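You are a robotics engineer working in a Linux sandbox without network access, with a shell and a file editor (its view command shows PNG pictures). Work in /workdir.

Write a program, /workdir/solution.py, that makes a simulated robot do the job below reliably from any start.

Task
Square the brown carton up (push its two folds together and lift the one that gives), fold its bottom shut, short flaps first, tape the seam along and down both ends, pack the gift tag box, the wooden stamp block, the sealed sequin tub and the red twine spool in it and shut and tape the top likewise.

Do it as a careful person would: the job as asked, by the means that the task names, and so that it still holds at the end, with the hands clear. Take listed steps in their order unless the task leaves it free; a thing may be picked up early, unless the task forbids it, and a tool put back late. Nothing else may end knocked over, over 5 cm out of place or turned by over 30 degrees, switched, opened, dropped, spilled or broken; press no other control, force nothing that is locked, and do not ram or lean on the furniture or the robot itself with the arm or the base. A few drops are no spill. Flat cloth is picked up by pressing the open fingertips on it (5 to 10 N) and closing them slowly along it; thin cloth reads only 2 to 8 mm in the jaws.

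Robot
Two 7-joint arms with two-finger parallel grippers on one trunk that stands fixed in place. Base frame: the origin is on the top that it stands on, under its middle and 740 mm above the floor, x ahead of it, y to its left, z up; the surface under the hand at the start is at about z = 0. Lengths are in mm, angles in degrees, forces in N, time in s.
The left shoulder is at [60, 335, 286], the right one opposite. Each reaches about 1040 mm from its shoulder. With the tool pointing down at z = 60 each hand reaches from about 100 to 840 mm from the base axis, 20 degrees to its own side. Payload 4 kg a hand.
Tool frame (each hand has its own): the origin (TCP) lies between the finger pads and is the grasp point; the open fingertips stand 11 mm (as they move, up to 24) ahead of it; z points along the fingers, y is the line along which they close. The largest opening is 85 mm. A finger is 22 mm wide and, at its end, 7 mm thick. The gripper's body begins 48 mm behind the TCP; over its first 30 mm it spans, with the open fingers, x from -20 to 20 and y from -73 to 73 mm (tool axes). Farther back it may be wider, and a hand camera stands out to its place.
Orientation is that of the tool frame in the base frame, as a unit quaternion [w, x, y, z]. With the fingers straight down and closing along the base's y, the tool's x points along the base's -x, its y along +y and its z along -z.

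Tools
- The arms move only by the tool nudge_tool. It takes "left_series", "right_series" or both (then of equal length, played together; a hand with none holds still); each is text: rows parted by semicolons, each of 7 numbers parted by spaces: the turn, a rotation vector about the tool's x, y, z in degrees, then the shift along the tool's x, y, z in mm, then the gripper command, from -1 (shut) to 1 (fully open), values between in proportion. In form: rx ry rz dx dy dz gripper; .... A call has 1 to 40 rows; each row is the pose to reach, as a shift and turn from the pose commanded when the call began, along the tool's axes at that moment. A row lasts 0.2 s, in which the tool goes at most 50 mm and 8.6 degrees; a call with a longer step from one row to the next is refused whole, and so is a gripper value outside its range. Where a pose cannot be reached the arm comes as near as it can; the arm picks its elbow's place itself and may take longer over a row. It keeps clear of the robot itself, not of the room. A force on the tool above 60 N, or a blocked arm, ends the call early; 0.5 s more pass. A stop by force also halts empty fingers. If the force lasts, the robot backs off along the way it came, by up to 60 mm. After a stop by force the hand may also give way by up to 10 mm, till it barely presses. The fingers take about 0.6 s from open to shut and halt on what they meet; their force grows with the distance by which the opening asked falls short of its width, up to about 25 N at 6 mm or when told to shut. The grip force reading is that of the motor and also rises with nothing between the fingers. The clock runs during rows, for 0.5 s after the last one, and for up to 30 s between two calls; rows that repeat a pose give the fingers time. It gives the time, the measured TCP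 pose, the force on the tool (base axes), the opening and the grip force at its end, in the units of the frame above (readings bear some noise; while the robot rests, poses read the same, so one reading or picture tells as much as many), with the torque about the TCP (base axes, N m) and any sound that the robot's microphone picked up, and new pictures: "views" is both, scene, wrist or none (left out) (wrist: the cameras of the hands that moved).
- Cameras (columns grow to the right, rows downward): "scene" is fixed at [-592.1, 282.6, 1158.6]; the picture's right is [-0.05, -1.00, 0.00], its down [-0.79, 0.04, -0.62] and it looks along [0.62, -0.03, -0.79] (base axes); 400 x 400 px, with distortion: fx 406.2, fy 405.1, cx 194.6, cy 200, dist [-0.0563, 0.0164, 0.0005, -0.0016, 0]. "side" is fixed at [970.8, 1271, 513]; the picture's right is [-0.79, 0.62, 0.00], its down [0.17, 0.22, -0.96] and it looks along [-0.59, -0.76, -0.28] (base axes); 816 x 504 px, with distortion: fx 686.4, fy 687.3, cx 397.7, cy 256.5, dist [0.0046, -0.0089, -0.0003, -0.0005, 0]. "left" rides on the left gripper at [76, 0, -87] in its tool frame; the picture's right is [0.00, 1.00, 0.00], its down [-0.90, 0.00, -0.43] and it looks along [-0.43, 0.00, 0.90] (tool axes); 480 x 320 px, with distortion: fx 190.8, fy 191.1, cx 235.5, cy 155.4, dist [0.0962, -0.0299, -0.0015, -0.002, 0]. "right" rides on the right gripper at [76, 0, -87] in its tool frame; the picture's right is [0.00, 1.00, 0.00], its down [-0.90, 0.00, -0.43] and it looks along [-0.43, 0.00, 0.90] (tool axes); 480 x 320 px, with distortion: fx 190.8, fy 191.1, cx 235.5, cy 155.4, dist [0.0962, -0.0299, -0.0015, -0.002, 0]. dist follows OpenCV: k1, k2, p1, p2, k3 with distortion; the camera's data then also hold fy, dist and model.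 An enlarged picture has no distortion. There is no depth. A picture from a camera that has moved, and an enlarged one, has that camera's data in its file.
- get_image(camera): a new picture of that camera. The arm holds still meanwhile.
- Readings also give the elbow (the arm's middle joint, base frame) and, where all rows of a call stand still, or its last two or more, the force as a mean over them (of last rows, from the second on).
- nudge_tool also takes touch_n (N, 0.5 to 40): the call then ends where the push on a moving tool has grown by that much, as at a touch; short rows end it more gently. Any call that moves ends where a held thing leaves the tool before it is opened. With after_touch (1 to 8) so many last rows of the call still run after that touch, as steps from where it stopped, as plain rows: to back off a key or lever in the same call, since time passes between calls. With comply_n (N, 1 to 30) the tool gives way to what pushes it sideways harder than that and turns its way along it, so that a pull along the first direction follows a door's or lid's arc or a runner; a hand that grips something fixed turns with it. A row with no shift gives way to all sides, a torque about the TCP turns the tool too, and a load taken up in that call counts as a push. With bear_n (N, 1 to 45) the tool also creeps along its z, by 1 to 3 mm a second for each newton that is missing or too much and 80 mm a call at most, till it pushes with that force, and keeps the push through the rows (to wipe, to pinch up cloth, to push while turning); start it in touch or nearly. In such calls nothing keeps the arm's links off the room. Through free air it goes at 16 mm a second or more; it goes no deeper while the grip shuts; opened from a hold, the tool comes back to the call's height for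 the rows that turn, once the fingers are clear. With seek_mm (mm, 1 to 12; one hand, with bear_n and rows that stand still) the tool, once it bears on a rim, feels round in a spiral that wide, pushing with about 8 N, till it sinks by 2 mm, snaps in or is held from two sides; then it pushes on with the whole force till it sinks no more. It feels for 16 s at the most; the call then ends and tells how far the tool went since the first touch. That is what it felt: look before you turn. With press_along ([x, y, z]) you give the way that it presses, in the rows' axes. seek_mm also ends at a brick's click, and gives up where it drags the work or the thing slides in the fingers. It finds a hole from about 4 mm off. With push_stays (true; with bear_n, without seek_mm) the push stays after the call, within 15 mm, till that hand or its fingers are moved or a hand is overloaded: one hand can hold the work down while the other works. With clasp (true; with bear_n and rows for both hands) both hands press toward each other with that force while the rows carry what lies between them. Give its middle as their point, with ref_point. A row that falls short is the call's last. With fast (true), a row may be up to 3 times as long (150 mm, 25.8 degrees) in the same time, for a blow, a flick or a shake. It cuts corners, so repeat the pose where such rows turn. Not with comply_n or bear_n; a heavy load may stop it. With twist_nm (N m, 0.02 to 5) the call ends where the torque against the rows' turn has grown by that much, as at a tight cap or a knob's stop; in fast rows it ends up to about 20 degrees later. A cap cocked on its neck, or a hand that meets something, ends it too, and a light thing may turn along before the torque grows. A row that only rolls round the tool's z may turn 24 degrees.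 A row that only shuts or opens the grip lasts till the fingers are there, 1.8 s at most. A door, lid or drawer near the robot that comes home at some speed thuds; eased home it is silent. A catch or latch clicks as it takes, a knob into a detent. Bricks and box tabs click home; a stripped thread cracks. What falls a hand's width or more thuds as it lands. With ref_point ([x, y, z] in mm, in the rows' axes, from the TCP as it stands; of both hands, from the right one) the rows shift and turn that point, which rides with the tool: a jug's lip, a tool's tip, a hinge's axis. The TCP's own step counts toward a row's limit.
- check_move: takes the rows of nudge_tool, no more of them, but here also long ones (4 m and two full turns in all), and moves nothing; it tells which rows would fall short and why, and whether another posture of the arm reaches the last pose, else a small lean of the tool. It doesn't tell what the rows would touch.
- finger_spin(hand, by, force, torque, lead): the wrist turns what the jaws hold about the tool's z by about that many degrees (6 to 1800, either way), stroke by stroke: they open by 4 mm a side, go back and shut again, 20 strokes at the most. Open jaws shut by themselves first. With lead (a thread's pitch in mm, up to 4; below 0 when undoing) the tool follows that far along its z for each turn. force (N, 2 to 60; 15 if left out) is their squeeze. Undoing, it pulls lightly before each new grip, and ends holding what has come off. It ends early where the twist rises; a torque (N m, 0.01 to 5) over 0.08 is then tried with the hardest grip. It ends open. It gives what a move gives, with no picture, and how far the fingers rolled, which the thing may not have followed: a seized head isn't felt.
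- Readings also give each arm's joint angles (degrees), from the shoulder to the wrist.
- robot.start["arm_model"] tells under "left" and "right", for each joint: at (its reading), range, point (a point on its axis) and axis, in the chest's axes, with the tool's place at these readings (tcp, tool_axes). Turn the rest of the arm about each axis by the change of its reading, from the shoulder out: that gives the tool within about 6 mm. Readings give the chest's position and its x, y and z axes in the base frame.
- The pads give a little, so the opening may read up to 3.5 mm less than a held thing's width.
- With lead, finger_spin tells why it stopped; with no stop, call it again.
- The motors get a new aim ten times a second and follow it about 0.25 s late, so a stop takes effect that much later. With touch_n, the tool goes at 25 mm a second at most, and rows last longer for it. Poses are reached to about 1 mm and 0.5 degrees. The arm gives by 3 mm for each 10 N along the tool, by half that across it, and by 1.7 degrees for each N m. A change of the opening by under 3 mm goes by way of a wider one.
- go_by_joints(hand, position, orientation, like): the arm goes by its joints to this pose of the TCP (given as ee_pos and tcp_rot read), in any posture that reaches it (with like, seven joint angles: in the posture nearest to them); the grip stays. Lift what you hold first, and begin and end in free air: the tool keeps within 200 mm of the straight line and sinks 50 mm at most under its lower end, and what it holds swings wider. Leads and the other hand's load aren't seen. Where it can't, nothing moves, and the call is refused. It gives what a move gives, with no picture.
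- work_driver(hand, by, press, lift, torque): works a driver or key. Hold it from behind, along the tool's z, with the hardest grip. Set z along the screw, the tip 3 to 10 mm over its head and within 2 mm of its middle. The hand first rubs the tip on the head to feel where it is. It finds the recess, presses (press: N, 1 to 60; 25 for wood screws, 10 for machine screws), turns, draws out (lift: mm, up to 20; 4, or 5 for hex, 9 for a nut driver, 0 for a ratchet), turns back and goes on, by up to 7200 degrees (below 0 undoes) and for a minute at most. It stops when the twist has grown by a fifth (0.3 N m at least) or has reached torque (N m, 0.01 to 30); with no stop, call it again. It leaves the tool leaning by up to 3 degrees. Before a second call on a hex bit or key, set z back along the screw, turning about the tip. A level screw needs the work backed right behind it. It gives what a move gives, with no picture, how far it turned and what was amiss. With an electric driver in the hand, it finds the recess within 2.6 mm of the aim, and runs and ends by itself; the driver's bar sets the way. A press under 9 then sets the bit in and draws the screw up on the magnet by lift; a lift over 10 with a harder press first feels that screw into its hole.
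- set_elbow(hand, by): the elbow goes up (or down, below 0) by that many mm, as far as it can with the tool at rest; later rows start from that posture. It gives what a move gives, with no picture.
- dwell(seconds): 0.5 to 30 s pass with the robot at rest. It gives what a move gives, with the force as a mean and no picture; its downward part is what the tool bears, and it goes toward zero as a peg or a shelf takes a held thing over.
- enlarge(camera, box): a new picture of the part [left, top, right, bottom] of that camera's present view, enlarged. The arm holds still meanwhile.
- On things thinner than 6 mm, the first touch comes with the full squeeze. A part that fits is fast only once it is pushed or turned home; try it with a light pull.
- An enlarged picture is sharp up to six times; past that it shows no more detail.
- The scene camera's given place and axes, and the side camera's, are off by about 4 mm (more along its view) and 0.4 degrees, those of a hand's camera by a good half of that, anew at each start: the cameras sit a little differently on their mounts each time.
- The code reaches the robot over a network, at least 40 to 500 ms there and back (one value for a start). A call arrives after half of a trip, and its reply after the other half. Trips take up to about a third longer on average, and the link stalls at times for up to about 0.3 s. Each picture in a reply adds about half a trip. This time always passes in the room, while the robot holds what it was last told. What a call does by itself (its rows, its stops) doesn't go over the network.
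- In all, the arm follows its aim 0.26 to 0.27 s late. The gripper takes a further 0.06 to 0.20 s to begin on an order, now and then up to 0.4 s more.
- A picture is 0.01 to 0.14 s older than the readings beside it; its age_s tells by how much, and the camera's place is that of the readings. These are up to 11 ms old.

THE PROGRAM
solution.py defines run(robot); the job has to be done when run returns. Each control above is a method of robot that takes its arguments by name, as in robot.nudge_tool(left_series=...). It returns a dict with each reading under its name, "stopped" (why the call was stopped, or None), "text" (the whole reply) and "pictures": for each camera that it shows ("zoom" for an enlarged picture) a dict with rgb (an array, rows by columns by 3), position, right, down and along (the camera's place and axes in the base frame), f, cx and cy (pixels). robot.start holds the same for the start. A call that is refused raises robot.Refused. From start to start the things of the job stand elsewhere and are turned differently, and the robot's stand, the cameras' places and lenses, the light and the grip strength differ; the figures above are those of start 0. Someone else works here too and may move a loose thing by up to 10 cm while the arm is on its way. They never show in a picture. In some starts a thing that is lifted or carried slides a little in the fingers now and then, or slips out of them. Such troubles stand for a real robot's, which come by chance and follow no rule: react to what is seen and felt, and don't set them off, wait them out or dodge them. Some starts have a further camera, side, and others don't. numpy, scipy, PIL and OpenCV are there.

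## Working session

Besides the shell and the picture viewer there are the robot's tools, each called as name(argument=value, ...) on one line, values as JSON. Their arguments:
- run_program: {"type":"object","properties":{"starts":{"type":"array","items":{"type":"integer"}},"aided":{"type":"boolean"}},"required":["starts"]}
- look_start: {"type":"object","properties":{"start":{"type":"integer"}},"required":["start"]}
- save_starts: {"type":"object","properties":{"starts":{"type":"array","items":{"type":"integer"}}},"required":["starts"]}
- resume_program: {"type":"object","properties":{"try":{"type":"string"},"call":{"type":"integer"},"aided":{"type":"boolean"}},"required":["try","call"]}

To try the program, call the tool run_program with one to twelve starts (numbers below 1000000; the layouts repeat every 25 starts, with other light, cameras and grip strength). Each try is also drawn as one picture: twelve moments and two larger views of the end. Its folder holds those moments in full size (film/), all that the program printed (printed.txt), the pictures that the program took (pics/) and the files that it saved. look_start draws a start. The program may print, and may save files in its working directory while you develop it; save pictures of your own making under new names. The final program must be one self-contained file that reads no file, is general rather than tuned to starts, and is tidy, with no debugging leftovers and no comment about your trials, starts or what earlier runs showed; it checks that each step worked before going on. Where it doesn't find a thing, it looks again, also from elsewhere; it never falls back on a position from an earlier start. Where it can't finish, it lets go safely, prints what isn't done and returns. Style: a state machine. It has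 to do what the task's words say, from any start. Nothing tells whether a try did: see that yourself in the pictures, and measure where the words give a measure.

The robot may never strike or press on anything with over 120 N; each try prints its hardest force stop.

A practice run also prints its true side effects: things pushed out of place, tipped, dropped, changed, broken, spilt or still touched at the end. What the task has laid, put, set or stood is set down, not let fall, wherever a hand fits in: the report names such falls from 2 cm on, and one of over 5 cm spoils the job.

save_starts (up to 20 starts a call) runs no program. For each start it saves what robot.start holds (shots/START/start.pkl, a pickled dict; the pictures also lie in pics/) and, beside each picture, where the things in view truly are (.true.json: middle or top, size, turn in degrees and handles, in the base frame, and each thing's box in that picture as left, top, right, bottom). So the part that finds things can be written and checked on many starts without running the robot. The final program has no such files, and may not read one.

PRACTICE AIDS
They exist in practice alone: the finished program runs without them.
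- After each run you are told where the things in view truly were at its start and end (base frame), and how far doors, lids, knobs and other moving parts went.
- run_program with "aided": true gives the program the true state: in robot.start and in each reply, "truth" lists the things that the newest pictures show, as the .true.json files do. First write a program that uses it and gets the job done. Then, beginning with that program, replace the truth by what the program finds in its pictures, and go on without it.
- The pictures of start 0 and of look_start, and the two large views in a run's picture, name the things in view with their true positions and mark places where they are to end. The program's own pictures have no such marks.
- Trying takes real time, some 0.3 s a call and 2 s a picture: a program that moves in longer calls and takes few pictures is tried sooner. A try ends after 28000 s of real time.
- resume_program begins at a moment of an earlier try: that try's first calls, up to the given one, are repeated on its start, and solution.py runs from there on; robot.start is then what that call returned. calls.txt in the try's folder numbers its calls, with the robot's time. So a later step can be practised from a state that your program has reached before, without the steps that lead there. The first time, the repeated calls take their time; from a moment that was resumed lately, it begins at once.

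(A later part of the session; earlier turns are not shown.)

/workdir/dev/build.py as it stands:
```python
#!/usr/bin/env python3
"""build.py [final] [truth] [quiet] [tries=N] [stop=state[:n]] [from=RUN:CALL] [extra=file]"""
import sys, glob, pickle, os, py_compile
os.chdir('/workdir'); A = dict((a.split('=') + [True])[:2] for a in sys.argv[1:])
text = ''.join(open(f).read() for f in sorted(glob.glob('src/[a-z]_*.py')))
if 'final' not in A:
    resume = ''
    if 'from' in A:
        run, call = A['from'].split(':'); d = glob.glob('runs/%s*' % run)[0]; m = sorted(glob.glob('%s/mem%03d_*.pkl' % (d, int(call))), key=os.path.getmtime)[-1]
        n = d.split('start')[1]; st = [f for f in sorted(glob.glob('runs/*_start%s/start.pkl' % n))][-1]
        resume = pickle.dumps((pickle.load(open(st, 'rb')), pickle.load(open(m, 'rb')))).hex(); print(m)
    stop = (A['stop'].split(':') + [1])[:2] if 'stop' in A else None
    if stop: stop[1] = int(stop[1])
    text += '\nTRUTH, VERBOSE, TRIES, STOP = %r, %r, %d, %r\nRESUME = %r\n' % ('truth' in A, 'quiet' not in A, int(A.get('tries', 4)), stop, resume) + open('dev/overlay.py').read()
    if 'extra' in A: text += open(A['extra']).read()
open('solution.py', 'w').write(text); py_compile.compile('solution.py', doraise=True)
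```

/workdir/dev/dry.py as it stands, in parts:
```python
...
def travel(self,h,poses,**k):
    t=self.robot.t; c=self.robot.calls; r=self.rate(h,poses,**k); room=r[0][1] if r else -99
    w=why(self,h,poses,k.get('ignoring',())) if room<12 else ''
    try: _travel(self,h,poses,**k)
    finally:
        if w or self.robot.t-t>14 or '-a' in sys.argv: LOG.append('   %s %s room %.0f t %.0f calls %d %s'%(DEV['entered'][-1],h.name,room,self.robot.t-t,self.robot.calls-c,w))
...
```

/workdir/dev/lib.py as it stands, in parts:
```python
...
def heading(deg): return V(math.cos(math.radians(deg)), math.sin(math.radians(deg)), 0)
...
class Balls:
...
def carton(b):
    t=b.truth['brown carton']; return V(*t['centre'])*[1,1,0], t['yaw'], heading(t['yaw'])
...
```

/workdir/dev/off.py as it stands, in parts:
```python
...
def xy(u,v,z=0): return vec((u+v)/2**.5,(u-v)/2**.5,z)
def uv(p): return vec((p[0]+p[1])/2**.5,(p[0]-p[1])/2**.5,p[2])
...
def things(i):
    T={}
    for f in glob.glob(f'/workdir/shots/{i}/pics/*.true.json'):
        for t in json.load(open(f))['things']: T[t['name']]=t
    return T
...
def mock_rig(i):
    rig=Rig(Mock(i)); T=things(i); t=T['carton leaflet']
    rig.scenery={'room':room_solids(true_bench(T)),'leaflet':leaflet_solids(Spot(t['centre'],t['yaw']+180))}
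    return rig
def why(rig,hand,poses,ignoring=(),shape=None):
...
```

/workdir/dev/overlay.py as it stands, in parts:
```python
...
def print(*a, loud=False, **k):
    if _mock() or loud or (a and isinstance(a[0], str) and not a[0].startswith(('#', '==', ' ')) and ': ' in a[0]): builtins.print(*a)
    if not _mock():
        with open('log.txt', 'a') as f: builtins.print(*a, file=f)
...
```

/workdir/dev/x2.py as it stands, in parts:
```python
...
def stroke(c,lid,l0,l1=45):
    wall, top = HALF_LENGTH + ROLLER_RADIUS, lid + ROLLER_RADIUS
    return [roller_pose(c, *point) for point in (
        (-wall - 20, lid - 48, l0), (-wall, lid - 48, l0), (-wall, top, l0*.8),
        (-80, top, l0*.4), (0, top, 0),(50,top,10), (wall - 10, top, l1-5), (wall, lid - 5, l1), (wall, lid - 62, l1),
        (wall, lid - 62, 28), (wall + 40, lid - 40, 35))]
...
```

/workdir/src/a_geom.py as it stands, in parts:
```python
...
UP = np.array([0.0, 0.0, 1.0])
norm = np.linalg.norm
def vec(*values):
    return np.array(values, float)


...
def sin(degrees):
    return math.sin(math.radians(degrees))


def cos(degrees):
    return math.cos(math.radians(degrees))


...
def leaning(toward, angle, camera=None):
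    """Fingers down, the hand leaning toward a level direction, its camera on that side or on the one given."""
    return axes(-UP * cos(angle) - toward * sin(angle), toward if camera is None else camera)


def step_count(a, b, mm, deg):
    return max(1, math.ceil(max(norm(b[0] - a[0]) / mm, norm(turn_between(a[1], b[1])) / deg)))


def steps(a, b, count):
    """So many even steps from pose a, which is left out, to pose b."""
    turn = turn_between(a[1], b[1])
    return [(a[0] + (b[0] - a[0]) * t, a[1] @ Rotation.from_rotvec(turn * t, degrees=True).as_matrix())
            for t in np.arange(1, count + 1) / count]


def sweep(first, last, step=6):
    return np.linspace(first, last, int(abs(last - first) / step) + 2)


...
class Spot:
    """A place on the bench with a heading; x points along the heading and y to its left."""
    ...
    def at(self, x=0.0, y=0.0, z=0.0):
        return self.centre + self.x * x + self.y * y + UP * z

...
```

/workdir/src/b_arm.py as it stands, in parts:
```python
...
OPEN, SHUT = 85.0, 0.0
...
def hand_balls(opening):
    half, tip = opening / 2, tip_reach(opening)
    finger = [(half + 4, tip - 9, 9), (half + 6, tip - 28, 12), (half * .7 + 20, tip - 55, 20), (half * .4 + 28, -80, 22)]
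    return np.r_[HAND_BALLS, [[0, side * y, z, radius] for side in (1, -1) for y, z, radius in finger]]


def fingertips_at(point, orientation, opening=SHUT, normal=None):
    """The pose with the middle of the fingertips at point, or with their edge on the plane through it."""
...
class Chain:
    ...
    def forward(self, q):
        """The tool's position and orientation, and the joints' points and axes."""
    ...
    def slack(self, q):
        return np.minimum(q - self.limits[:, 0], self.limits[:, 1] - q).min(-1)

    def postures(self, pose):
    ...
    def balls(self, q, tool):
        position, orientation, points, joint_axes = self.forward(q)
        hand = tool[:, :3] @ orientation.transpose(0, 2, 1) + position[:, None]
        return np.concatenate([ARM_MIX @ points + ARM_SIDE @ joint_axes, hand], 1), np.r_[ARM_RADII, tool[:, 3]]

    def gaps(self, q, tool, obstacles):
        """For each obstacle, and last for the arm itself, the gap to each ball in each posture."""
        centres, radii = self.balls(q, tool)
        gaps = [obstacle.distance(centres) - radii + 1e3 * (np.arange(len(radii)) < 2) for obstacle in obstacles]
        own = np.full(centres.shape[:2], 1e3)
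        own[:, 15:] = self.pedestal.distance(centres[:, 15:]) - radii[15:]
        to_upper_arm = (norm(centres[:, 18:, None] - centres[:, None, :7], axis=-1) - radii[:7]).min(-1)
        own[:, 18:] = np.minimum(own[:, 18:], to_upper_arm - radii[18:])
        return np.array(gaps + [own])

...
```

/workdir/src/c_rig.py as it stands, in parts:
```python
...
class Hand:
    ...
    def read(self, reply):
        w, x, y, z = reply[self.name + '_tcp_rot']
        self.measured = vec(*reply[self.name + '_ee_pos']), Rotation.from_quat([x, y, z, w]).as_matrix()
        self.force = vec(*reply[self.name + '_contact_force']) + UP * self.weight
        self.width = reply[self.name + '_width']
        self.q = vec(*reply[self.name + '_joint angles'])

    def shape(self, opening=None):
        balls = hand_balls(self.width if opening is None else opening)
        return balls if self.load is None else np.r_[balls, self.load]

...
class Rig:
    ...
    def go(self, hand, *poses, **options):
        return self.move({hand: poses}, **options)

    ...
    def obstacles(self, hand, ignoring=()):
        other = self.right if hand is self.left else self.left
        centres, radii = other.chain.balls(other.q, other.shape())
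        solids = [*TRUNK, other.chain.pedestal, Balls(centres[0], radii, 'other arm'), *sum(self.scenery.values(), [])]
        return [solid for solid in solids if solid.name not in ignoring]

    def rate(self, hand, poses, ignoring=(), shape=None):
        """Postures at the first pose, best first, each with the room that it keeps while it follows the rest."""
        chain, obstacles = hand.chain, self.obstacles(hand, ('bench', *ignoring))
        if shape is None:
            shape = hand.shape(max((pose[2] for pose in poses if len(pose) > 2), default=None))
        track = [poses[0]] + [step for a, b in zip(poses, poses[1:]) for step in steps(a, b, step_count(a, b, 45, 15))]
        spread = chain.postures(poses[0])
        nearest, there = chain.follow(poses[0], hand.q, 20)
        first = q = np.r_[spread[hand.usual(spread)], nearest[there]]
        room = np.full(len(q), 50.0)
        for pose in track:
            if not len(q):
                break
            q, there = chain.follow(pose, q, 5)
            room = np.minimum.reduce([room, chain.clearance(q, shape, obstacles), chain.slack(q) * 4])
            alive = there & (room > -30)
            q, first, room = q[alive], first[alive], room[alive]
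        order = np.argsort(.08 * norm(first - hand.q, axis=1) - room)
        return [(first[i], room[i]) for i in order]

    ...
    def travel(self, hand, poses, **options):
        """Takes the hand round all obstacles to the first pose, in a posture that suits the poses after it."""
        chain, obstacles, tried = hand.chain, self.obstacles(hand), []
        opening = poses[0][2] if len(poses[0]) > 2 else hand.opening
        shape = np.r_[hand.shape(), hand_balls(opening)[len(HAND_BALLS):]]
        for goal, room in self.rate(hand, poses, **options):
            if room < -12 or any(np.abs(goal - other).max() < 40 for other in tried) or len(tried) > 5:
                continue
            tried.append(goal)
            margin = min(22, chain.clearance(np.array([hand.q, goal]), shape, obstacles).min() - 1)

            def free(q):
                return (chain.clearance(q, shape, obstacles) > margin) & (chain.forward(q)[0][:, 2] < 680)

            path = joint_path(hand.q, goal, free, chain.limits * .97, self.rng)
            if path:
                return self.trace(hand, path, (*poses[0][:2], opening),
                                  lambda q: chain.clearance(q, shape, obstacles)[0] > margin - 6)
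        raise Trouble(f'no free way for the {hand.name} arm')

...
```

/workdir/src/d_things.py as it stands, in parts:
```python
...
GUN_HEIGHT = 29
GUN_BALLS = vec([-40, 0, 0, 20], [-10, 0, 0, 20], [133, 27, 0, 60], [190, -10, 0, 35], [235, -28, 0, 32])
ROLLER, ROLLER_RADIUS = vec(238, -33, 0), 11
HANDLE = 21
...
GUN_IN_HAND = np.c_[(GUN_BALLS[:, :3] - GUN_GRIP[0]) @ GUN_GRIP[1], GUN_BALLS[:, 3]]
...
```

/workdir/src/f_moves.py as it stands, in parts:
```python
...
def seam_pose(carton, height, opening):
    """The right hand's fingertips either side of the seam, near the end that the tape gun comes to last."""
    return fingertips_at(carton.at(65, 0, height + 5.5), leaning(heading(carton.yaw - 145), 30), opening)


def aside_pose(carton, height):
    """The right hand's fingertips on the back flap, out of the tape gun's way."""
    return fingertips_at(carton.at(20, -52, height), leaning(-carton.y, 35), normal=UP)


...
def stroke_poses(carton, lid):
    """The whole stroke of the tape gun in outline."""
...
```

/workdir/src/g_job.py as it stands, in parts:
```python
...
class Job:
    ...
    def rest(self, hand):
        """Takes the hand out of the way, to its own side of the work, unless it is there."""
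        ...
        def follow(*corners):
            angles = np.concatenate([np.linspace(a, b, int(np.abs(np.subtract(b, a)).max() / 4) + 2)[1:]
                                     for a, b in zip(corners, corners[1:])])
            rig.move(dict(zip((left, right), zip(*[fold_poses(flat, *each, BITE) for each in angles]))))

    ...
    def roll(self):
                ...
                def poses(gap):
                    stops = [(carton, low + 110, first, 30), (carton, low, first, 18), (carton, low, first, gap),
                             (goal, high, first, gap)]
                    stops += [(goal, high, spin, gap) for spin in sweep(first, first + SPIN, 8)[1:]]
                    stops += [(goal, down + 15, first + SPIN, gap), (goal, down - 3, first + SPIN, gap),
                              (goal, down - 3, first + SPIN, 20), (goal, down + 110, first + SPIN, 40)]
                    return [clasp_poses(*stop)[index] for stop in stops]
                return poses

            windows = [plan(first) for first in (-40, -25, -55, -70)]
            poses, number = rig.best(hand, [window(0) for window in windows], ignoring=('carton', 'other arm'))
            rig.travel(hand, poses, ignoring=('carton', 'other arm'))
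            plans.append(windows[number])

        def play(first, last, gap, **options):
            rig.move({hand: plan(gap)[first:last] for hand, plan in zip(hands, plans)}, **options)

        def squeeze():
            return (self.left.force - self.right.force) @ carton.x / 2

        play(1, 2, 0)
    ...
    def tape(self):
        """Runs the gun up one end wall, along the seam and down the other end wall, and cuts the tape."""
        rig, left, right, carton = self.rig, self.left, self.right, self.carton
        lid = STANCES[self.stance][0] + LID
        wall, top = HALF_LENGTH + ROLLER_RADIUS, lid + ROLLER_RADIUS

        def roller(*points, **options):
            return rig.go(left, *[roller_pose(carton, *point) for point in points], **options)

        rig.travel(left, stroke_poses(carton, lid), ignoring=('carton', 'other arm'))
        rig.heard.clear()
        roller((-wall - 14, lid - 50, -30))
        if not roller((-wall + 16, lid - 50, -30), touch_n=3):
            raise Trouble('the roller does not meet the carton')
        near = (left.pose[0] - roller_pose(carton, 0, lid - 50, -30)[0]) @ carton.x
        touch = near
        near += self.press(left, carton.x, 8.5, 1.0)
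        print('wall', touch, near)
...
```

View /workdir/runs/055_start13/film.png

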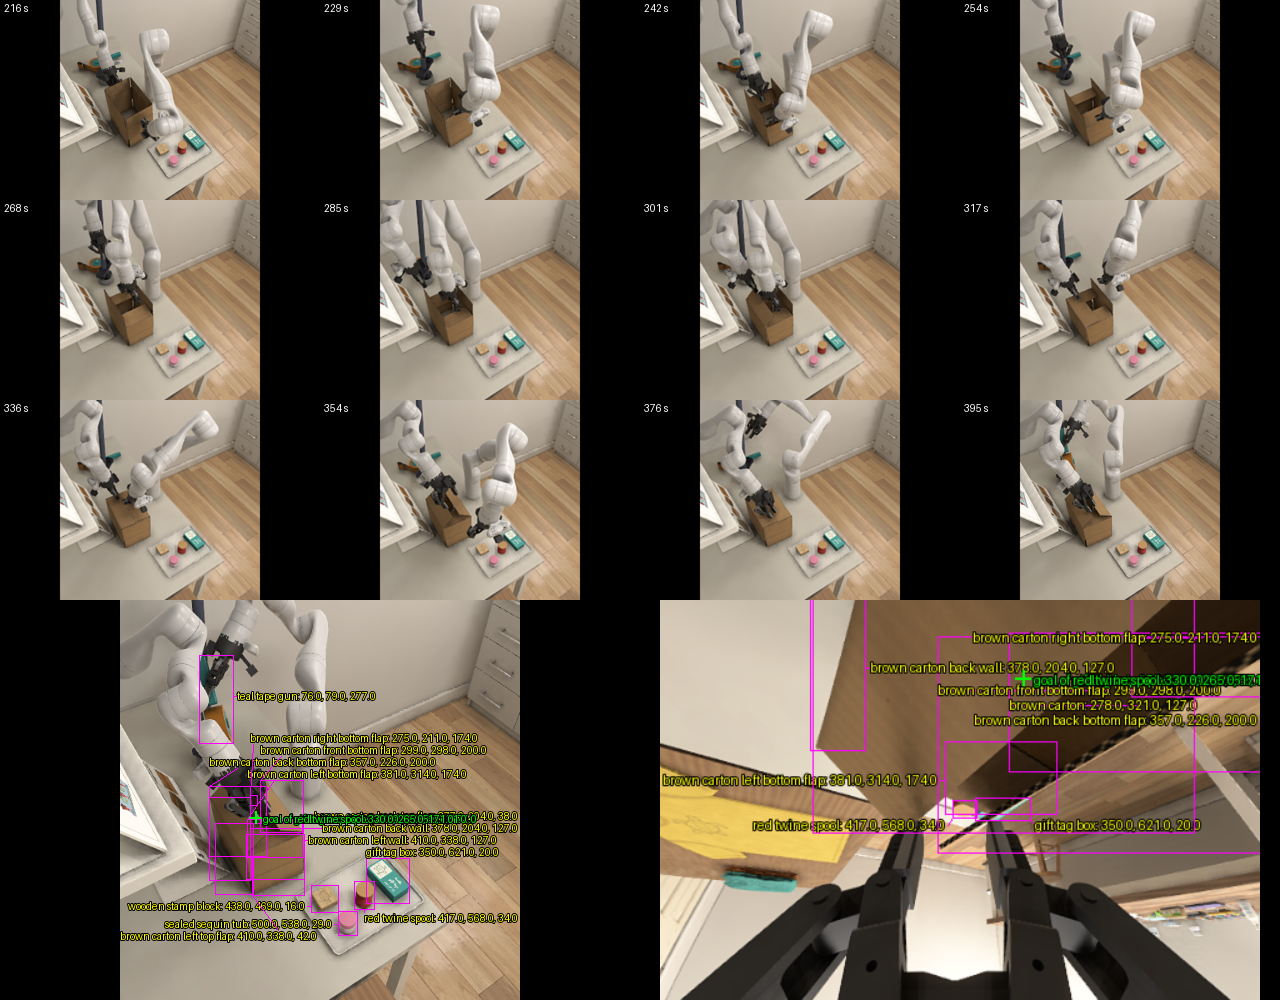

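```bash
cd /workdir; cat dev/off.py; cat dev/x3.py; cat runs/054_start13/log.txt | tail -22 | cut -c1-200
```

```text
import sys, glob, json, pickle, time
for _f in sorted(glob.glob('/workdir/src/[a-z]_*.py')): exec(compile(open(_f).read(), _f, 'exec'))
np.set_printoptions(precision=1, suppress=True, linewidth=170)
def xy(u,v,z=0): return vec((u+v)/2**.5,(u-v)/2**.5,z)
def uv(p): return vec((p[0]+p[1])/2**.5,(p[0]-p[1])/2**.5,p[2])
def start(i): return pickle.load(open(f'/workdir/shots/{i}/start.pkl','rb'))
def things(i):
    T={}
    for f in glob.glob(f'/workdir/shots/{i}/pics/*.true.json'):
        for t in json.load(open(f))['things']: T[t['name']]=t
    return T
class Mock:
    class Refused(Exception): pass
    def __init__(s, i):
        s.start=start(i); s.start['truth']=list(things(i).values()); s.ch={n:Chain(s.start,n) for n in('left','right')}
        s.q={n:vec(*s.start[n+'_joint angles']) for n in s.ch}; s.w={n:85. for n in s.ch}; s.t=0; s.mock=True; s.calls=0
    def reply(s,**k):
        r=dict(t=s.t,stopped=None,text='',pictures={}); r.update(k); s.calls+=1
        for n in s.ch:
            p,R,P,A=s.ch[n].forward(s.q[n]); x,y,z,w=Rotation.from_matrix(R[0]).as_quat()
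            r.update({n+'_ee_pos':p[0].tolist(),n+'_tcp_rot':[w,x,y,z],n+'_contact_force':[0,0,0],n+'_ft_torque':[0,0,0],n+'_width':s.w[n],n+'_finger_force':0,n+'_joint angles':s.q[n].tolist()})
        return r
    def nudge_tool(s,**k):
        text=''
        for n in s.ch:
            if n+'_series' in k:
                p0,R0=[x[0] for x in s.ch[n].forward(s.q[n])[:2]]; rows=k[n+'_series'].split(';')
                for row in rows:
                    v=np.array(row.split(),float)
                    q,ok=s.ch[n].follow((p0+R0@v[3:6],R0@Rotation.from_rotvec(np.radians(v[:3])).as_matrix()),s.q[n],14); s.q[n]=q[0]; s.w[n]=(v[6]+1)*42.5
                    if not ok[0] or s.ch[n].slack(q)[0]<-3: text='short by 20 mm and 0 degrees '+n+str(np.round(q[0]))
        s.t+=.2*len(rows)+.7
        if text: print(text)
        return s.reply(text=text)
    def go_by_joints(s,hand,position,orientation,like=None):
        w,x,y,z=orientation; s.q[hand]=s.ch[hand].follow((vec(*position),Rotation.from_quat([x,y,z,w]).as_matrix()),vec(*like),12)[0][0]; s.t+=2
        return s.reply()
    def dwell(s,seconds): s.t+=seconds; return s.reply()
    def get_image(s,camera): return s.reply(pictures={camera:s.start['pictures'][camera]})
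    def enlarge(s,camera,box): return s.reply(pictures={'zoom':s.start['pictures'][camera]})
def true_bench(T): return Spot((-58,460),90) if T['order tray']['centre'][1]<300 else Spot(xy(858,-250),45)
def mock_rig(i):
    rig=Rig(Mock(i)); T=things(i); t=T['carton leaflet']
    rig.scenery={'room':room_solids(true_bench(T)),'leaflet':leaflet_solids(Spot(t['centre'],t['yaw']+180))}
    return rig
def why(rig,hand,poses,ignoring=(),shape=None):
    r=rig.rate(hand,poses,ignoring,shape)
    if not r: return 'none'
    q,room=max(r,key=lambda x:x[1]); q0=q; ch=hand.chain; obs=rig.obstacles(hand,('bench',*ignoring)); worst=(1e9,)
    if shape is None: shape=hand.shape(max((p[2] for p in poses if len(p)>2),default=None))
    track=[poses[0]]+[s for a,b in zip(poses,poses[1:]) for s in steps(a,b,step_count(a,b,45,15))]
    for k,p in enumerate(track):
        q,_=ch.follow(p,q,5); G=ch.gaps(q,shape,obs)[:,0]; o,b=np.unravel_index(G.argmin(),G.shape)
        worst=min(worst,(G.min(),([x.name for x in obs]+['own'])[o]+' ball %d step %d/%d'%(b,k,len(track))))
        j=np.minimum(q-ch.limits[:,0],ch.limits[:,1]-q)[0]; worst=min(worst,(j.min()*4,'joint %d step %d/%d'%(j.argmin()+1,k,len(track))))
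    return '%.0f %s %s'%(room,worst[1],np.round(q0).astype(int))
exec(open('/workdir/dev/off.py').read())
rig=mock_rig(int(sys.argv[1])); L,R=rig.left,rig.right; ig=('other arm',)
def room(h,poses,shape=None): return max([r for _,r in rig.rate(h,poses,ig,shape)],default=-99)
def cp(carton,height,spin,gap,beta,off):
    return [fingertips_at(carton.at(side * (HALF_LENGTH + 1 + gap), z=height),
                          leaning(rot(UP,-side*off)@carton.x * side, beta) @ rot(UP, -side * spin), normal=carton.x * side) for side in (1, -1)]
c=Spot(xy(420,25),45)
for beta,span in ((28,165),(35,140),(42,122),(50,108)):
  for off in (-15,0,15):
    out=[]
    for mid in (-40,-20,0,20,40):
      a,b=mid-span/2,mid+span/2; o=[]
      for z0,z1 in ((78,126),(126,78),(78,55)):
        P=[cp(c,*x,beta,off) for x in ((z0,a,25),(z0,a,0),(170,a,0),(170,mid,0),(170,b,0),(z1,b,0),(z1,b,25))]
        o.append(min(room(R,[p[1] for p in P]),room(L,[p[0] for p in P])))
      out.append('%3.0f %3.0f %3.0f'%tuple(o))
    print(beta,off,' | '.join(out),flush=True)
#157 t329 n l [419.3  15.1 204.6] F [-0.5 -1.9  8.4] w0 [-61  42 -83 115  20  71 -78] 
    truth: carton [421, -28, 126] yaw -140 tilt 90, back B=90.3, front B=90.3, front T=1.6, left B=90, left wall=92.4, right B=90
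#159 t336 d l [419.3  15.1 204.6] F [-0.1 -2.7  7.9] w0 [-61  42 -83 115  20  71 -78] 
#159 t336 d r [340.   67.2 203.9] F [2.7 1.3 9.6] w0 [ -86  -53 -102   82  112  -85  119] 
#160 t338 n l [470.4 -10.  301.3] F [-0.5 -0.1  0. ] w0 [-69  40 -91  99  16  91 -71] 
#160 t338 n r [287.7  90.5 296.8] F [-0.2 -0.5 -1.4] w0 [-81 -43 -95  83 121 -92 117] 
== hold_seam at call 160, t 338
#161 t339 n r [284.   84.1 323.8] F [ 0.1 -0.3  0.7] w0 [-72 -42 -88  85 122 -88 112] 
#162 t341 n r [253.4  65.5 331.7] F [-0.5 -0.2 -0.1] w0 [-61 -42 -81  89 125 -84 108] 
#163 t342 g r [254.3  64.6 332.1] F [ 0.2  0.4 -0.3] w0 [-61 -37 -88  89 130 -80 104] 
#164 t344 n r [127.   27.7 310.5] F [0.1 0.4 0.3] w0 [-32 -42 -74 100 139 -78  95] 
#165 t345 n l [396.7  38.2 382.9] F [-0.1  1.1 -0.2] w85 [ -82   17 -118   98   15   90  -82] 
    truth: carton [421, -31, 127] yaw -138 tilt 90, back B=53.1, front B=52.8, left B=87.6, left wall=90.5, right B=87.6
#167 t349 n l [706.4  27.3 308.3] F [-0.1  0.4  0. ] w85 [-48  51 -74  57  37 108 -55] 
#168 t350 g l [706.8  26.9 310.2] F [ 0.6 -0.3  0.1] w85 [-45  45 -56  57  25 104 -46] 
#169 t354 n r [478.1  49.6 295. ] F [-0.1 -0.1 -0.2] w85 [ -92  -54 -100   63  103  -79   52] 
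#170 t355 n r [479.1  52.3 249.6] F [0.1 0.1 0.7] w85 [ -91  -57 -101   69  100  -75   57] 
#171 t358 n r [473.3  53.4 205.6] F [ 1.2 -0.4  7. ] w31 [ -90  -59 -104   75   97  -71   63] 
#172 t360 n r [473.5  53.7 203.5] F [-2.3  0.4 12.7] w32 [ -90  -59 -104   76   96  -70   64] 
== take_gun at call 172, t 360
    truth: carton [424, -32, 126] yaw -137 tilt 90, back B=90.3, front B=90.3, left B=90, left wall=87.4, right B=90
== over at call 173, t 360 take_gun
```

```bash
cd /workdir; cat > dev/x4.py <<'EOF'
exec(open('/workdir/dev/off.py').read())
rig=mock_rig(13); L,R=rig.left,rig.right; L.load=GUN_IN_HAND; L.width=21
def track(poses): return [poses[0]]+[s for a,b in zip(poses,poses[1:]) for s in steps(a,b,step_count(a,b,45,15))]
def run_(h,q,poses):
    Q=[]
    for p in track(poses): q,_=h.chain.follow(p,q,6); Q.append(q[0])
    return np.array(Q)
c=Spot(xy(420,24),45)
for lid in (180,109):
    P=stroke_poses(c,lid); r=rig.rate(L,P,('other arm',)); r.sort(key=lambda x:-x[1]); seen=[]
    for q,room in r:
        if room<-5 or any(np.abs(q-s).max()<12 for s in seen): continue
        seen.append(q); Q=run_(L,q,P); el=L.chain.forward(Q)[2][:,3]
        print(lid,'%.0f'%room,np.round(q).astype(int),np.round(Q[-1]).astype(int),'max',np.abs(Q).max(0).round(),'elbow',uv(el[0]).round(),uv(el[len(el)//2]).round(),uv(el[-1]).round())
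EOF
python3 dev/x4.py
```

```text
180 48 [  -5  -72  -42  121  -29   71 -158] [ 107  -44  126   77  -15   88 -122] max [111.  74. 130. 131.  36.  98. 158.] elbow [ -26. -457.  411.] [ 248. -337.  679.] [ 537. -314.  592.]
180 24 [ -42  -90   -6  122  -46  107 -114] [ -43   35    1   75  -42  101 -100] max [ 43.  94.   6. 132.  46. 111. 114.] elbow [-144. -217.  281.] [ 208. -199.  701.] [ 516. -187.  631.]
109 20 [  -1  -75  -52  129  -33   63 -164] [ 106  -49  126   83  -11   80 -118] max [110.  76. 130. 140.  38.  90. 164.] elbow [ -14. -477.  390.] [ 284. -363.  670.] [ 560. -331.  563.]
109 12 [ -43 -101   -5  130  -47  109 -115] [-45  39  -2  82 -40  92 -94] max [ 46. 106.   6. 140.  47. 109. 115.] elbow [-137. -211.  205.] [ 234. -196.  704.] [ 541. -195.  612.]
109 -4 [ -20  -92  -31  130  -46   85 -137] [-22  43  39  83 -56 108 -80] max [ 26.  96.  41. 140.  58. 118. 137.] elbow [-102. -375.  264.] [ 238. -229.  703.] [545. -83. 591.]
```

```bash
cd /workdir; python3 - <<'EOF'
import re
s=open('src/b_arm.py').read()
s=s.replace("""        return np.minimum(q - self.limits[:, 0], self.limits[:, 1] - q).min(-1)
""","""        \"\"\"How far the joints are from their limits. The elbow's angle, which no posture changes, counts fourfold.\"\"\"
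        return (np.minimum(q - self.limits[:, 0], self.limits[:, 1] - q) * [1, 1, 1, 4, 1, 1, 1]).min(-1)
""")
open('src/b_arm.py','w').write(s)
s=open('src/c_rig.py').read()
s=s.replace("chain.slack(q) * 4]","chain.slack(q) * 2.5]")
open('src/c_rig.py','w').write(s)
s=open('dev/off.py').read()
s=s.replace("j=np.minimum(q-ch.limits[:,0],ch.limits[:,1]-q)[0]; worst=min(worst,(j.min()*4,","j=np.minimum(q-ch.limits[:,0],ch.limits[:,1]-q)[0]*[1,1,1,4,1,1,1]; worst=min(worst,(j.min()*2.5,")
open('dev/off.py','w').write(s)
EOF
cat > dev/x4.py <<'EOF'
exec(open('/workdir/dev/off.py').read())
def track(poses): return [poses[0]]+[s for a,b in zip(poses,poses[1:]) for s in steps(a,b,step_count(a,b,45,15))]
def run_(h,q,poses):
    Q=[]
    for p in track(poses): q,_=h.chain.follow(p,q,6); Q.append(q[0])
    return np.array(Q)
c=Spot(xy(420,24),45)
rigs=[mock_rig(i) for i in (13,8,22,23)]
for lid in (180,109):
    rig=rigs[0]; L,R=rig.left,rig.right; L.load=GUN_IN_HAND; L.width=21
    P=stroke_poses(c,lid); r=rig.rate(L,P,('other arm',)); q,room=max(r,key=lambda x:x[1]); print(q,room)
    def swept(poses):
        Q=run_(L,q,poses); C,r=L.chain.balls(Q,L.shape()); return Balls(C.reshape(-1,3),np.tile(r,len(Q)),'stroke')
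    early,whole=swept(P[:4]),swept(P)
    for name,obst,f in (('seam',early,lambda d,l,s:[fingertips_at(c.at(65,0,lid+5.5+h),leaning(heading(45+d),l,camera=heading(45+s)),o) for h,o in((0,34),(70,85))]),
                        ('aside',whole,lambda d,l,s:[fingertips_at(c.at(20,-52,lid+h),leaning(heading(45+d),l,camera=heading(45+s)),normal=UP) for h in(0,25)])):
        for d,l,s in ([(-145,30,-145),(-120,30,-145),(-120,30,-180),(-90,25,-180),(-90,25,-150),(-110,20,-150),(-110,20,-180),(-110,35,-150),(-145,15,-145),(-145,15,-180),(-90,25,0)] if name=='seam' else
            [(-90,35,-90),(-90,25,-90),(-110,35,-110),(-120,30,-145),(-90,25,-180),(-110,35,-150),(-110,20,-150),(-90,15,-90),(-90,25,0)]):
            out=[]
            for g in rigs:
                g.scenery['stroke']=[obst]; out.append(why(g,g.right,f(d,l,s),('other arm',)).split(' step')[0].replace(' ball ',':')); del g.scenery['stroke']
            print(lid,name,d,l,s,' | '.join(out),flush=True)
EOF
python3 dev/x4.py
```

```text
[  -4.6  -72.1  -42.   120.6  -28.8   71.2 -158.1] 42.12641700556915
180 seam -145 30 -145 31 stroke:26 | 31 stroke:26 | 31 stroke:26 | 31 stroke:26
180 seam -120 30 -145 50 stroke:9 | 50 stroke:9 | 50 stroke:9 | 50 stroke:9
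180 seam -120 30 -180 33 stroke:23 | 33 stroke:23 | 33 stroke:23 | 33 stroke:23
180 seam -90 25 -180 36 joint 6 | 37 joint 6 | 37 joint 6 | 36 joint 6
180 seam -90 25 -150 36 joint 6 | 38 joint 6 | 37 joint 6 | 36 joint 6
180 seam -110 20 -150 50 stroke:9 | 50 stroke:9 | 50 stroke:9 | 50 stroke:9
180 seam -110 20 -180 48 stroke:23 | 48 stroke:23 | 48 stroke:23 | 48 stroke:23
180 seam -110 35 -150 50 stroke:9 | 50 stroke:9 | 50 stroke:9 | 50 stroke:9
180 seam -145 15 -145 38 joint 3 | 38 stroke:13 | 39 joint 3 | 37 stroke:13
180 seam -145 15 -180 34 stroke:23 | 34 stroke:23 | 34 stroke:23 | 34 stroke:23
180 seam -90 25 0 37 joint 6 | 37 joint 6 | 37 joint 6 | 44 joint 6
180 aside -90 35 -90 8 stroke:25 | 8 stroke:25 | 5 leaflet:23 | 8 stroke:25
180 aside -90 25 -90 -14 stroke:25 | -14 stroke:25 | -14 stroke:25 | -14 stroke:25
180 aside -110 35 -110 5 stroke:25 | 5 stroke:25 | 5 stroke:25 | 5 stroke:25
180 aside -120 30 -145 -7 stroke:30 | -7 stroke:30 | -7 stroke:30 | -7 stroke:30
180 aside -90 25 -180 -10 stroke:30 | -10 stroke:30 | -10 stroke:30 | -10 stroke:30
180 aside -110 35 -150 -2 stroke:30 | -2 stroke:30 | -2 stroke:30 | -2 stroke:30
180 aside -110 20 -150 -17 stroke:31 | -17 stroke:31 | -17 stroke:31 | -17 stroke:31
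180 aside -90 15 -90 none | none | none | none
180 aside -90 25 0 -10 stroke:34 | -10 stroke:34 | -10 stroke:34 | -10 stroke:34
[  -1.5  -74.9  -52.2  129.1  -32.8   62.8 -164.3] 19.679505951615695
109 seam -145 30 -145 31 stroke:26 | 31 stroke:26 | 31 stroke:26 | 31 stroke:26
109 seam -120 30 -145 50 stroke:23 | 50 stroke:23 | 46 leaflet:27 | 50 stroke:23
109 seam -120 30 -180 33 stroke:23 | 33 stroke:23 | 33 stroke:23 | 33 stroke:23
109 seam -90 25 -180 50 stroke:9 | 50 stroke:9 | 50 stroke:9 | 50 stroke:9
109 seam -90 25 -150 50 stroke:9 | 50 stroke:9 | 50 stroke:9 | 50 stroke:9
109 seam -110 20 -150 50 stroke:11 | 50 stroke:11 | 50 stroke:11 | 50 stroke:11
109 seam -110 20 -180 48 stroke:23 | 48 stroke:23 | 48 stroke:23 | 48 stroke:23
109 seam -110 35 -150 50 stroke:23 | 50 stroke:23 | 30 leaflet:27 | 50 stroke:23
109 seam -145 15 -145 50 joint 3 | 50 joint 3 | 50 joint 3 | 50 joint 3
109 seam -145 15 -180 34 stroke:23 | 34 stroke:23 | 34 stroke:23 | 34 stroke:23
109 seam -90 25 0 50 joint 3 | 50 joint 3 | 50 joint 3 | 50 joint 6
109 aside -90 35 -90 8 stroke:25 | -7 leaflet:23 | -19 leaflet:26 | 8 stroke:25
109 aside -90 25 -90 -14 stroke:25 | -14 stroke:25 | -14 stroke:25 | -14 stroke:25
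109 aside -110 35 -110 5 stroke:25 | -2 leaflet:23 | -25 leaflet:23 | 5 stroke:25
109 aside -120 30 -145 -7 stroke:30 | -7 stroke:30 | -7 stroke:30 | -7 stroke:30
109 aside -90 25 -180 -10 stroke:30 | -10 stroke:30 | -10 stroke:30 | -10 stroke:30
109 aside -110 35 -150 -2 stroke:30 | -2 stroke:30 | -2 stroke:30 | -2 stroke:30
109 aside -110 20 -150 -17 stroke:31 | -17 stroke:31 | -17 stroke:31 | -17 stroke:31
109 aside -90 15 -90 none | none | none | none
109 aside -90 25 0 -10 stroke:34 | -10 stroke:34 | -10 stroke:34 | -10 stroke:34
```

```bash
cd /workdir; python3 - <<'EOF'
s=open('src/d_things.py').read()
s=s.replace("GUN_BALLS = vec([-40, 0, 0, 20], [-10, 0, 0, 20], [133, 27, 0, 60], [190, -10, 0, 35], [235, -28, 0, 32])",
"GUN_BALLS = vec([-40, 0, 0, 20], [-10, 0, 0, 20], [190, -10, 0, 35], [235, -28, 0, 32],\n                *[[133 + 26 * cos(angle), 27 + 26 * sin(angle), 0, 33] for angle in range(0, 360, 72)])")
open('src/d_things.py','w').write(s)
EOF
cat > dev/x4.py <<'EOF'
exec(open('/workdir/dev/off.py').read())
def track(poses): return [poses[0]]+[s for a,b in zip(poses,poses[1:]) for s in steps(a,b,step_count(a,b,45,15))]
def run_(h,q,poses):
    Q=[]
    for p in track(poses): q,_=h.chain.follow(p,q,6); Q.append(q[0])
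    return np.array(Q)
c=Spot(xy(420,24),45)
rigs=[mock_rig(i) for i in (13,8,22,10,23)]
for i in (13,8,22,10,4,5,16): t=things(i)['carton leaflet']; print(i,uv(t['centre']),t['yaw'])
for lid in (180,109):
    rig=rigs[0]; L,R=rig.left,rig.right; L.load=GUN_IN_HAND; L.width=21
    P=stroke_poses(c,lid); r=rig.rate(L,P,('other arm',)); q,room=max(r,key=lambda x:x[1]); print(q,room)
    def swept(poses):
        Q=run_(L,q,poses); C,r=L.chain.balls(Q,L.shape()); return Balls(C.reshape(-1,3),np.tile(r,len(Q)),'stroke')
    whole=swept(P)
    for x in (20,65,90):
        for d,l,s in [(-90,25,-90),(-110,30,-110),(-110,25,-150),(-120,30,-145),(-90,20,-180),(-90,28,-180),(-90,25,0),(-90,20,-45)]:
            out=[]
            poses=[fingertips_at(c.at(x,-56,lid+h),leaning(heading(45+d),l,camera=heading(45+s)),normal=UP) for h in(0,25)]
            for g in rigs:
                g.scenery['stroke']=[whole]; out.append(why(g,g.right,poses,('other arm',)).split(' step')[0].replace(' ball ',':')); del g.scenery['stroke']
            print(lid,x,d,l,s,' | '.join(out),flush=True)
EOF
python3 dev/x4.py
```

```text
13 [219.9 239.7 133. ] -135.0
8 [252.4 201.5 133. ] -137.0
22 [204.4 232.6 133. ] -117.0
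10 [190.9 205.1 133. ] -135.0
4 [172.5 219.2 133. ] -124.0
5 [199.4 215.  133. ] -128.0
16 [180.3 234.1 133. ] -122.0
[  -4.6  -72.1  -42.   120.6  -28.8   71.2 -158.1] 42.12641700556915
180 20 -90 25 -90 16 stroke:25 | 16 stroke:25 | 16 stroke:25 | 16 stroke:25 | 16 stroke:25
180 20 -110 30 -110 18 stroke:28 | 18 stroke:28 | 17 leaflet:23 | 18 stroke:28 | 18 stroke:28
180 20 -110 25 -150 7 stroke:30 | 7 stroke:30 | 7 stroke:30 | 7 stroke:30 | 7 stroke:30
180 20 -120 30 -145 10 stroke:30 | 10 stroke:30 | 10 stroke:30 | 10 stroke:30 | 10 stroke:30
180 20 -90 20 -180 3 stroke:30 | 3 stroke:30 | 3 stroke:30 | 3 stroke:30 | 3 stroke:30
180 20 -90 28 -180 11 stroke:30 | 11 stroke:30 | 11 stroke:30 | 11 stroke:30 | 11 stroke:30
180 20 -90 25 0 8 stroke:34 | 8 stroke:34 | 8 stroke:34 | 8 stroke:34 | 8 stroke:34
180 20 -90 20 -45 6 stroke:34 | 6 stroke:34 | 6 stroke:34 | 6 stroke:34 | 6 stroke:34
180 65 -90 25 -90 16 stroke:25 | 16 stroke:25 | 16 stroke:25 | 16 stroke:25 | 16 stroke:25
180 65 -110 30 -110 18 stroke:28 | 18 stroke:28 | 16 leaflet:23 | 18 stroke:28 | 18 stroke:28
180 65 -110 25 -150 7 stroke:30 | 7 stroke:30 | 7 stroke:30 | 7 stroke:30 | 7 stroke:30
180 65 -120 30 -145 9 stroke:30 | 9 stroke:30 | 9 stroke:30 | 9 stroke:30 | 9 stroke:30
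180 65 -90 20 -180 2 stroke:30 | 2 stroke:30 | 2 stroke:30 | 2 stroke:30 | 2 stroke:30
180 65 -90 28 -180 10 stroke:30 | 10 stroke:30 | 10 stroke:30 | 10 stroke:30 | 10 stroke:30
180 65 -90 25 0 7 stroke:34 | 7 stroke:34 | 7 stroke:34 | 7 stroke:34 | 7 stroke:34
180 65 -90 20 -45 6 stroke:34 | 6 stroke:34 | 6 stroke:34 | 6 stroke:34 | 6 stroke:34
180 90 -90 25 -90 none | none | none | none | none
180 90 -110 30 -110 18 stroke:28 | 18 stroke:28 | 18 stroke:28 | 18 stroke:28 | 18 stroke:28
180 90 -110 25 -150 7 stroke:30 | 7 stroke:30 | 7 stroke:30 | 7 stroke:30 | 7 stroke:30
180 90 -120 30 -145 10 stroke:30 | 10 stroke:30 | 10 stroke:30 | 10 stroke:30 | 10 stroke:30
180 90 -90 20 -180 none | none | none | none | none
180 90 -90 28 -180 10 stroke:30 | 10 stroke:30 | 10 stroke:30 | 10 stroke:30 | 10 stroke:30
180 90 -90 25 0 none | none | none | none | none
180 90 -90 20 -45 none | none | none | none | none
[  -1.5  -74.9  -52.2  129.1  -32.8   62.8 -164.3] 19.679505951615695
109 20 -90 25 -90 16 stroke:25 | 10 leaflet:23 | 1 leaflet:23 | 16 stroke:25 | 16 stroke:25
109 20 -110 30 -110 18 stroke:28 | 4 leaflet:23 | -24 leaflet:23 | 3 leaflet:23 | 18 stroke:28
109 20 -110 25 -150 6 stroke:30 | 6 stroke:30 | 7 stroke:30 | 7 stroke:30 | 6 stroke:30
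109 20 -120 30 -145 10 stroke:30 | 10 stroke:30 | 10 stroke:30 | 10 stroke:30 | 10 stroke:30
109 20 -90 20 -180 3 stroke:30 | 3 stroke:30 | 3 stroke:30 | 3 stroke:30 | 3 stroke:30
109 20 -90 28 -180 11 stroke:30 | 11 stroke:30 | 11 stroke:30 | 11 stroke:30 | 11 stroke:30
109 20 -90 25 0 8 stroke:34 | 8 stroke:34 | 8 stroke:34 | 8 stroke:34 | 8 stroke:34
109 20 -90 20 -45 6 stroke:34 | 6 stroke:34 | 6 stroke:34 | 6 stroke:34 | 6 stroke:34
109 65 -90 25 -90 16 stroke:25 | 16 stroke:25 | 16 stroke:25 | 16 stroke:25 | 16 stroke:25
109 65 -110 30 -110 18 stroke:28 | 6 leaflet:23 | 3 leaflet:23 | 18 stroke:28 | 18 stroke:28
109 65 -110 25 -150 8 stroke:30 | 8 stroke:30 | 8 stroke:30 | 8 stroke:30 | 8 stroke:30
109 65 -120 30 -145 10 stroke:30 | 10 stroke:30 | 3 leaflet:27 | 10 stroke:30 | 10 stroke:30
109 65 -90 20 -180 2 stroke:30 | 2 stroke:30 | 2 stroke:30 | 2 stroke:30 | 2 stroke:30
109 65 -90 28 -180 10 stroke:30 | 10 stroke:30 | 10 stroke:30 | 10 stroke:30 | 10 stroke:30
109 65 -90 25 0 7 stroke:34 | 7 stroke:34 | 7 stroke:34 | 7 stroke:34 | 7 stroke:34
109 65 -90 20 -45 6 stroke:34 | 6 stroke:34 | 6 stroke:34 | 6 stroke:34 | 6 stroke:34
109 90 -90 25 -90 15 stroke:25 | 15 stroke:25 | 15 stroke:25 | 15 stroke:25 | 15 stroke:25
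109 90 -110 30 -110 18 stroke:28 | 7 leaflet:23 | 8 leaflet:26 | 18 stroke:28 | 18 stroke:28
109 90 -110 25 -150 7 stroke:30 | 7 stroke:30 | 7 stroke:30 | 7 stroke:30 | 7 stroke:30
109 90 -120 30 -145 10 stroke:30 | 10 stroke:30 | 3 leaflet:27 | 10 stroke:30 | 10 stroke:30
109 90 -90 20 -180 2 stroke:30 | 2 stroke:30 | 2 stroke:30 | 2 stroke:30 | 2 stroke:30
109 90 -90 28 -180 10 stroke:30 | 10 stroke:30 | 10 stroke:30 | 10 stroke:30 | 10 stroke:30
109 90 -90 25 0 7 stroke:34 | 7 stroke:34 | 7 stroke:34 | 7 stroke:34 | 7 stroke:34
109 90 -90 20 -45 6 stroke:34 | 6 stroke:34 | 6 stroke:34 | 6 stroke:34 | 6 stroke:34
```

```bash
cd /workdir; python3 - <<'EOF'
s=open('src/c_rig.py').read()
s=s.replace('''    def rate(self, hand, poses, ignoring=(), shape=None):
        """Postures at the first pose, best first, each with the room that it keeps while it follows the rest."""''',
'''    def rate(self, hand, poses, ignoring=(), shape=None, laziness=.08):
        """Postures at the first pose, best first, each with the room that it keeps while it follows the rest."""''')
s=s.replace('''        track = [poses[0]] + [step for a, b in zip(poses, poses[1:]) for step in steps(a, b, step_count(a, b, 45, 15))]
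        spread''','''        spread''')
s=s.replace("for pose in track:","for pose in track(poses):")
s=s.replace("order = np.argsort(.08 * norm(first - hand.q, axis=1) - room)","order = np.argsort(laziness * norm(first - hand.q, axis=1) - room)")
s=s.replace('''        for goal, room in self.rate(hand, poses, **options):
            if room < -12 or any(np.abs(goal - other).max() < 40 for other in tried) or len(tried) > 5:
                continue
''','''        rated = self.rate(hand, poses, **options)
        least = np.clip(max((room for _, room in rated), default=0) - 10, -12, 20)
        for goal, room in rated:
            if room < least or any(np.abs(goal - other).max() < 25 for other in tried) or len(tried) > 5:
                continue
''')
open('src/c_rig.py','w').write(s)
s=open('src/a_geom.py').read()
s=s.replace('''def sweep(first''','''def track(poses):
    """The poses with steps between them."""
    return [poses[0]] + [step for a, b in zip(poses, poses[1:]) for step in steps(a, b, step_count(a, b, 45, 15))]


def sweep(first''')
open('src/a_geom.py','w').write(s)
s=open('src/b_arm.py').read()
s=s.replace('''    def gaps(self''','''    def swept(self, q, poses, tool, name):
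        """The room that the arm takes up while it follows the poses from that posture."""
        postures = [q := self.follow(pose, q, 6)[0][0] for pose in track(poses)]
        centres, radii = self.balls(np.array(postures), tool)
        return Balls(centres.reshape(-1, 3), np.tile(radii, len(postures)), name)

    def gaps(self''')
open('src/b_arm.py','w').write(s)
s=open('src/f_moves.py').read()
s=s.replace("leaning(heading(carton.yaw - 145), 30), opening)","leaning(heading(carton.yaw - 110), 20, camera=heading(carton.yaw - 150)), opening)")
s=s.replace("fingertips_at(carton.at(20, -52, height), leaning(-carton.y, 35), normal=UP)","fingertips_at(carton.at(65, -56, height), leaning(-carton.y, 25), normal=UP)")
open('src/f_moves.py','w').write(s)
s=open('src/g_job.py').read()
s=s.replace('''        rig.travel(hand, poses, ignoring=('carton', 'other arm'))
        rig.go(hand, seam_pose(carton, lid + 55, OPEN))''','''        stroke, with_gun = stroke_poses(carton, lid), np.r_[hand_balls(HANDLE), GUN_IN_HAND]
        posture, _ = rig.rate(self.left, stroke, ('carton', 'other arm'), with_gun, laziness=0)[0]
        rig.travel(hand, poses, ignoring=('carton', 'other arm'),
                   later=[self.left.chain.swept(posture, stroke[:4], with_gun, 'stroke')])
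        rig.go(hand, seam_pose(carton, lid + 55, OPEN))''')
s=s.replace("rig.travel(left, stroke_poses(carton, lid), ignoring=('carton', 'other arm'))","rig.travel(left, stroke_poses(carton, lid), ignoring=('carton', 'other arm'), laziness=0)")
open('src/g_job.py','w').write(s)
s=open('src/c_rig.py').read()
s=s.replace("shape=None, laziness=.08):","shape=None, laziness=.08, later=()):")
s=s.replace("chain, obstacles = hand.chain, self.obstacles(hand, ('bench', *ignoring))","chain, obstacles = hand.chain, [*self.obstacles(hand, ('bench', *ignoring)), *later]")
open('src/c_rig.py','w').write(s)
s=open('dev/off.py').read()
s=s.replace("    track=[poses[0]]+[s for a,b in zip(poses,poses[1:]) for s in steps(a,b,step_count(a,b,45,15))]\n    for k,p in enumerate(track):","    tr=track(poses)\n    for k,p in enumerate(tr):").replace("len(track)","len(tr)")
open('dev/off.py','w').write(s)
EOF
python3 --version; (timeout 500 python3 dev/dry.py 13 2 3 8 > /tmp/d1.txt 2>&1 &  timeout 500 python3 dev/dry.py 4 5 12 22 > /tmp/d2.txt 2>&1; wait); cat /tmp/d1.txt /tmp/d2.txt | cut -c1-200
```

```text
Python 3.13.15
13 cpu 26 flat [416.7  -1. ] 45.0 tray shift 60 ['== fold_short at call 73, t 154', '== fold_short at call 261, t 560', '== over at call 372, t 806 finish']
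   place_flat left room 50 t 14 calls 3 
   fold_long right room 50 t 14 calls 6 
   put_gun_back left room 50 t 17 calls 7 
   pack left room 25 t 26 calls 13 
2 cpu 31 flat [436.6 -20.8] 53.0 tray shift 176 ['== fold_short at call 75, t 149', '== fold_short at call 266, t 562', '== over at call 385, t 822 finish']
   fold_long right room 50 t 15 calls 6 
   put_gun_back left room 50 t 17 calls 7 
   pack left room 27 t 20 calls 8 
3 cpu 24 flat [416.8  -0.9] 45.0 tray shift 329 ['== fold_short at call 84, t 169', '== fold_short at call 276, t 581', '== over at call 396, t 848 finish']
   pack left room 26 t 14 calls 6 
8 cpu 24 flat [436.8  23.2] 45.0 tray shift 390 ['== fold_short at call 77, t 162', '== fold_short at call 268, t 574', '== over at call 383, t 832 finish']
   put_gun_back left room 50 t 17 calls 7 
   pack left room 2 t 18 calls 6 2 leaflet ball 34 step 6/22 [ -22   93 -121   98   95  108  158]
4 cpu 30 flat [416.6  19.1] 45.0 tray shift 150 ['== fold_short at call 72, t 143', '== fold_short at call 261, t 546', '== over at call 373, t 796 finish']
   square_up right room 11 t 4 calls 2 11 bracket ball 25 step 3/12 [ -89  -25 -165  106   -8   50  -27]
   pack left room 27 t 25 calls 12 
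5 cpu 14 flat [416.8  19. ] 45.0 tray shift 353 ['== fold_short at call 73, t 148', 'pack: no free way for the left arm', "Given up. Done: ['bottom']", '== over at call 201, t 439 pack']
   square_up right room 11 t 3 calls 1 11 bracket ball 25 step 3/12 [ -89  -25 -165  106   -8   50  -27]
   put_gun_back left room 50 t 14 calls 4 
   pack left room -14 t 0 calls 0 -14 other arm ball 6 step 19/25 [ 13  74  84  40 -91 101 -85]
12 cpu 9 flat [416.8  -1.1] 45.0 tray shift 276 ['== fold_short at call 71, t 141', 'short by 20 mm and 0 degrees left[  1.  31.  70.  92. -56. 121. -79.]', 'tape: a pose is out of reach', 'Given up. 

22 cpu 24 flat [416.8  23.1] 49.0 tray shift 105 ['== fold_short at call 73, t 144', '== fold_short at call 264, t 548', '== over at call 372, t 786 finish']
   square_up right room 10 t 3 calls 1 10 bracket ball 25 step 3/12 [ -92  -24 -165  109   -8   49  -20]
   put_gun_back left room 50 t 17 calls 7 
   pack left room 27 t 28 calls 14 
```

```bash
cd /workdir; python3 dev/build.py truth tries=1 stop=pack from=054_start13:160; (timeout 500 python3 dev/dry.py 12 -v > /tmp/d1.txt 2>&1 &) ; sleep 1
```

```text
runs/054_start13/mem160_hold_seam.pkl
```

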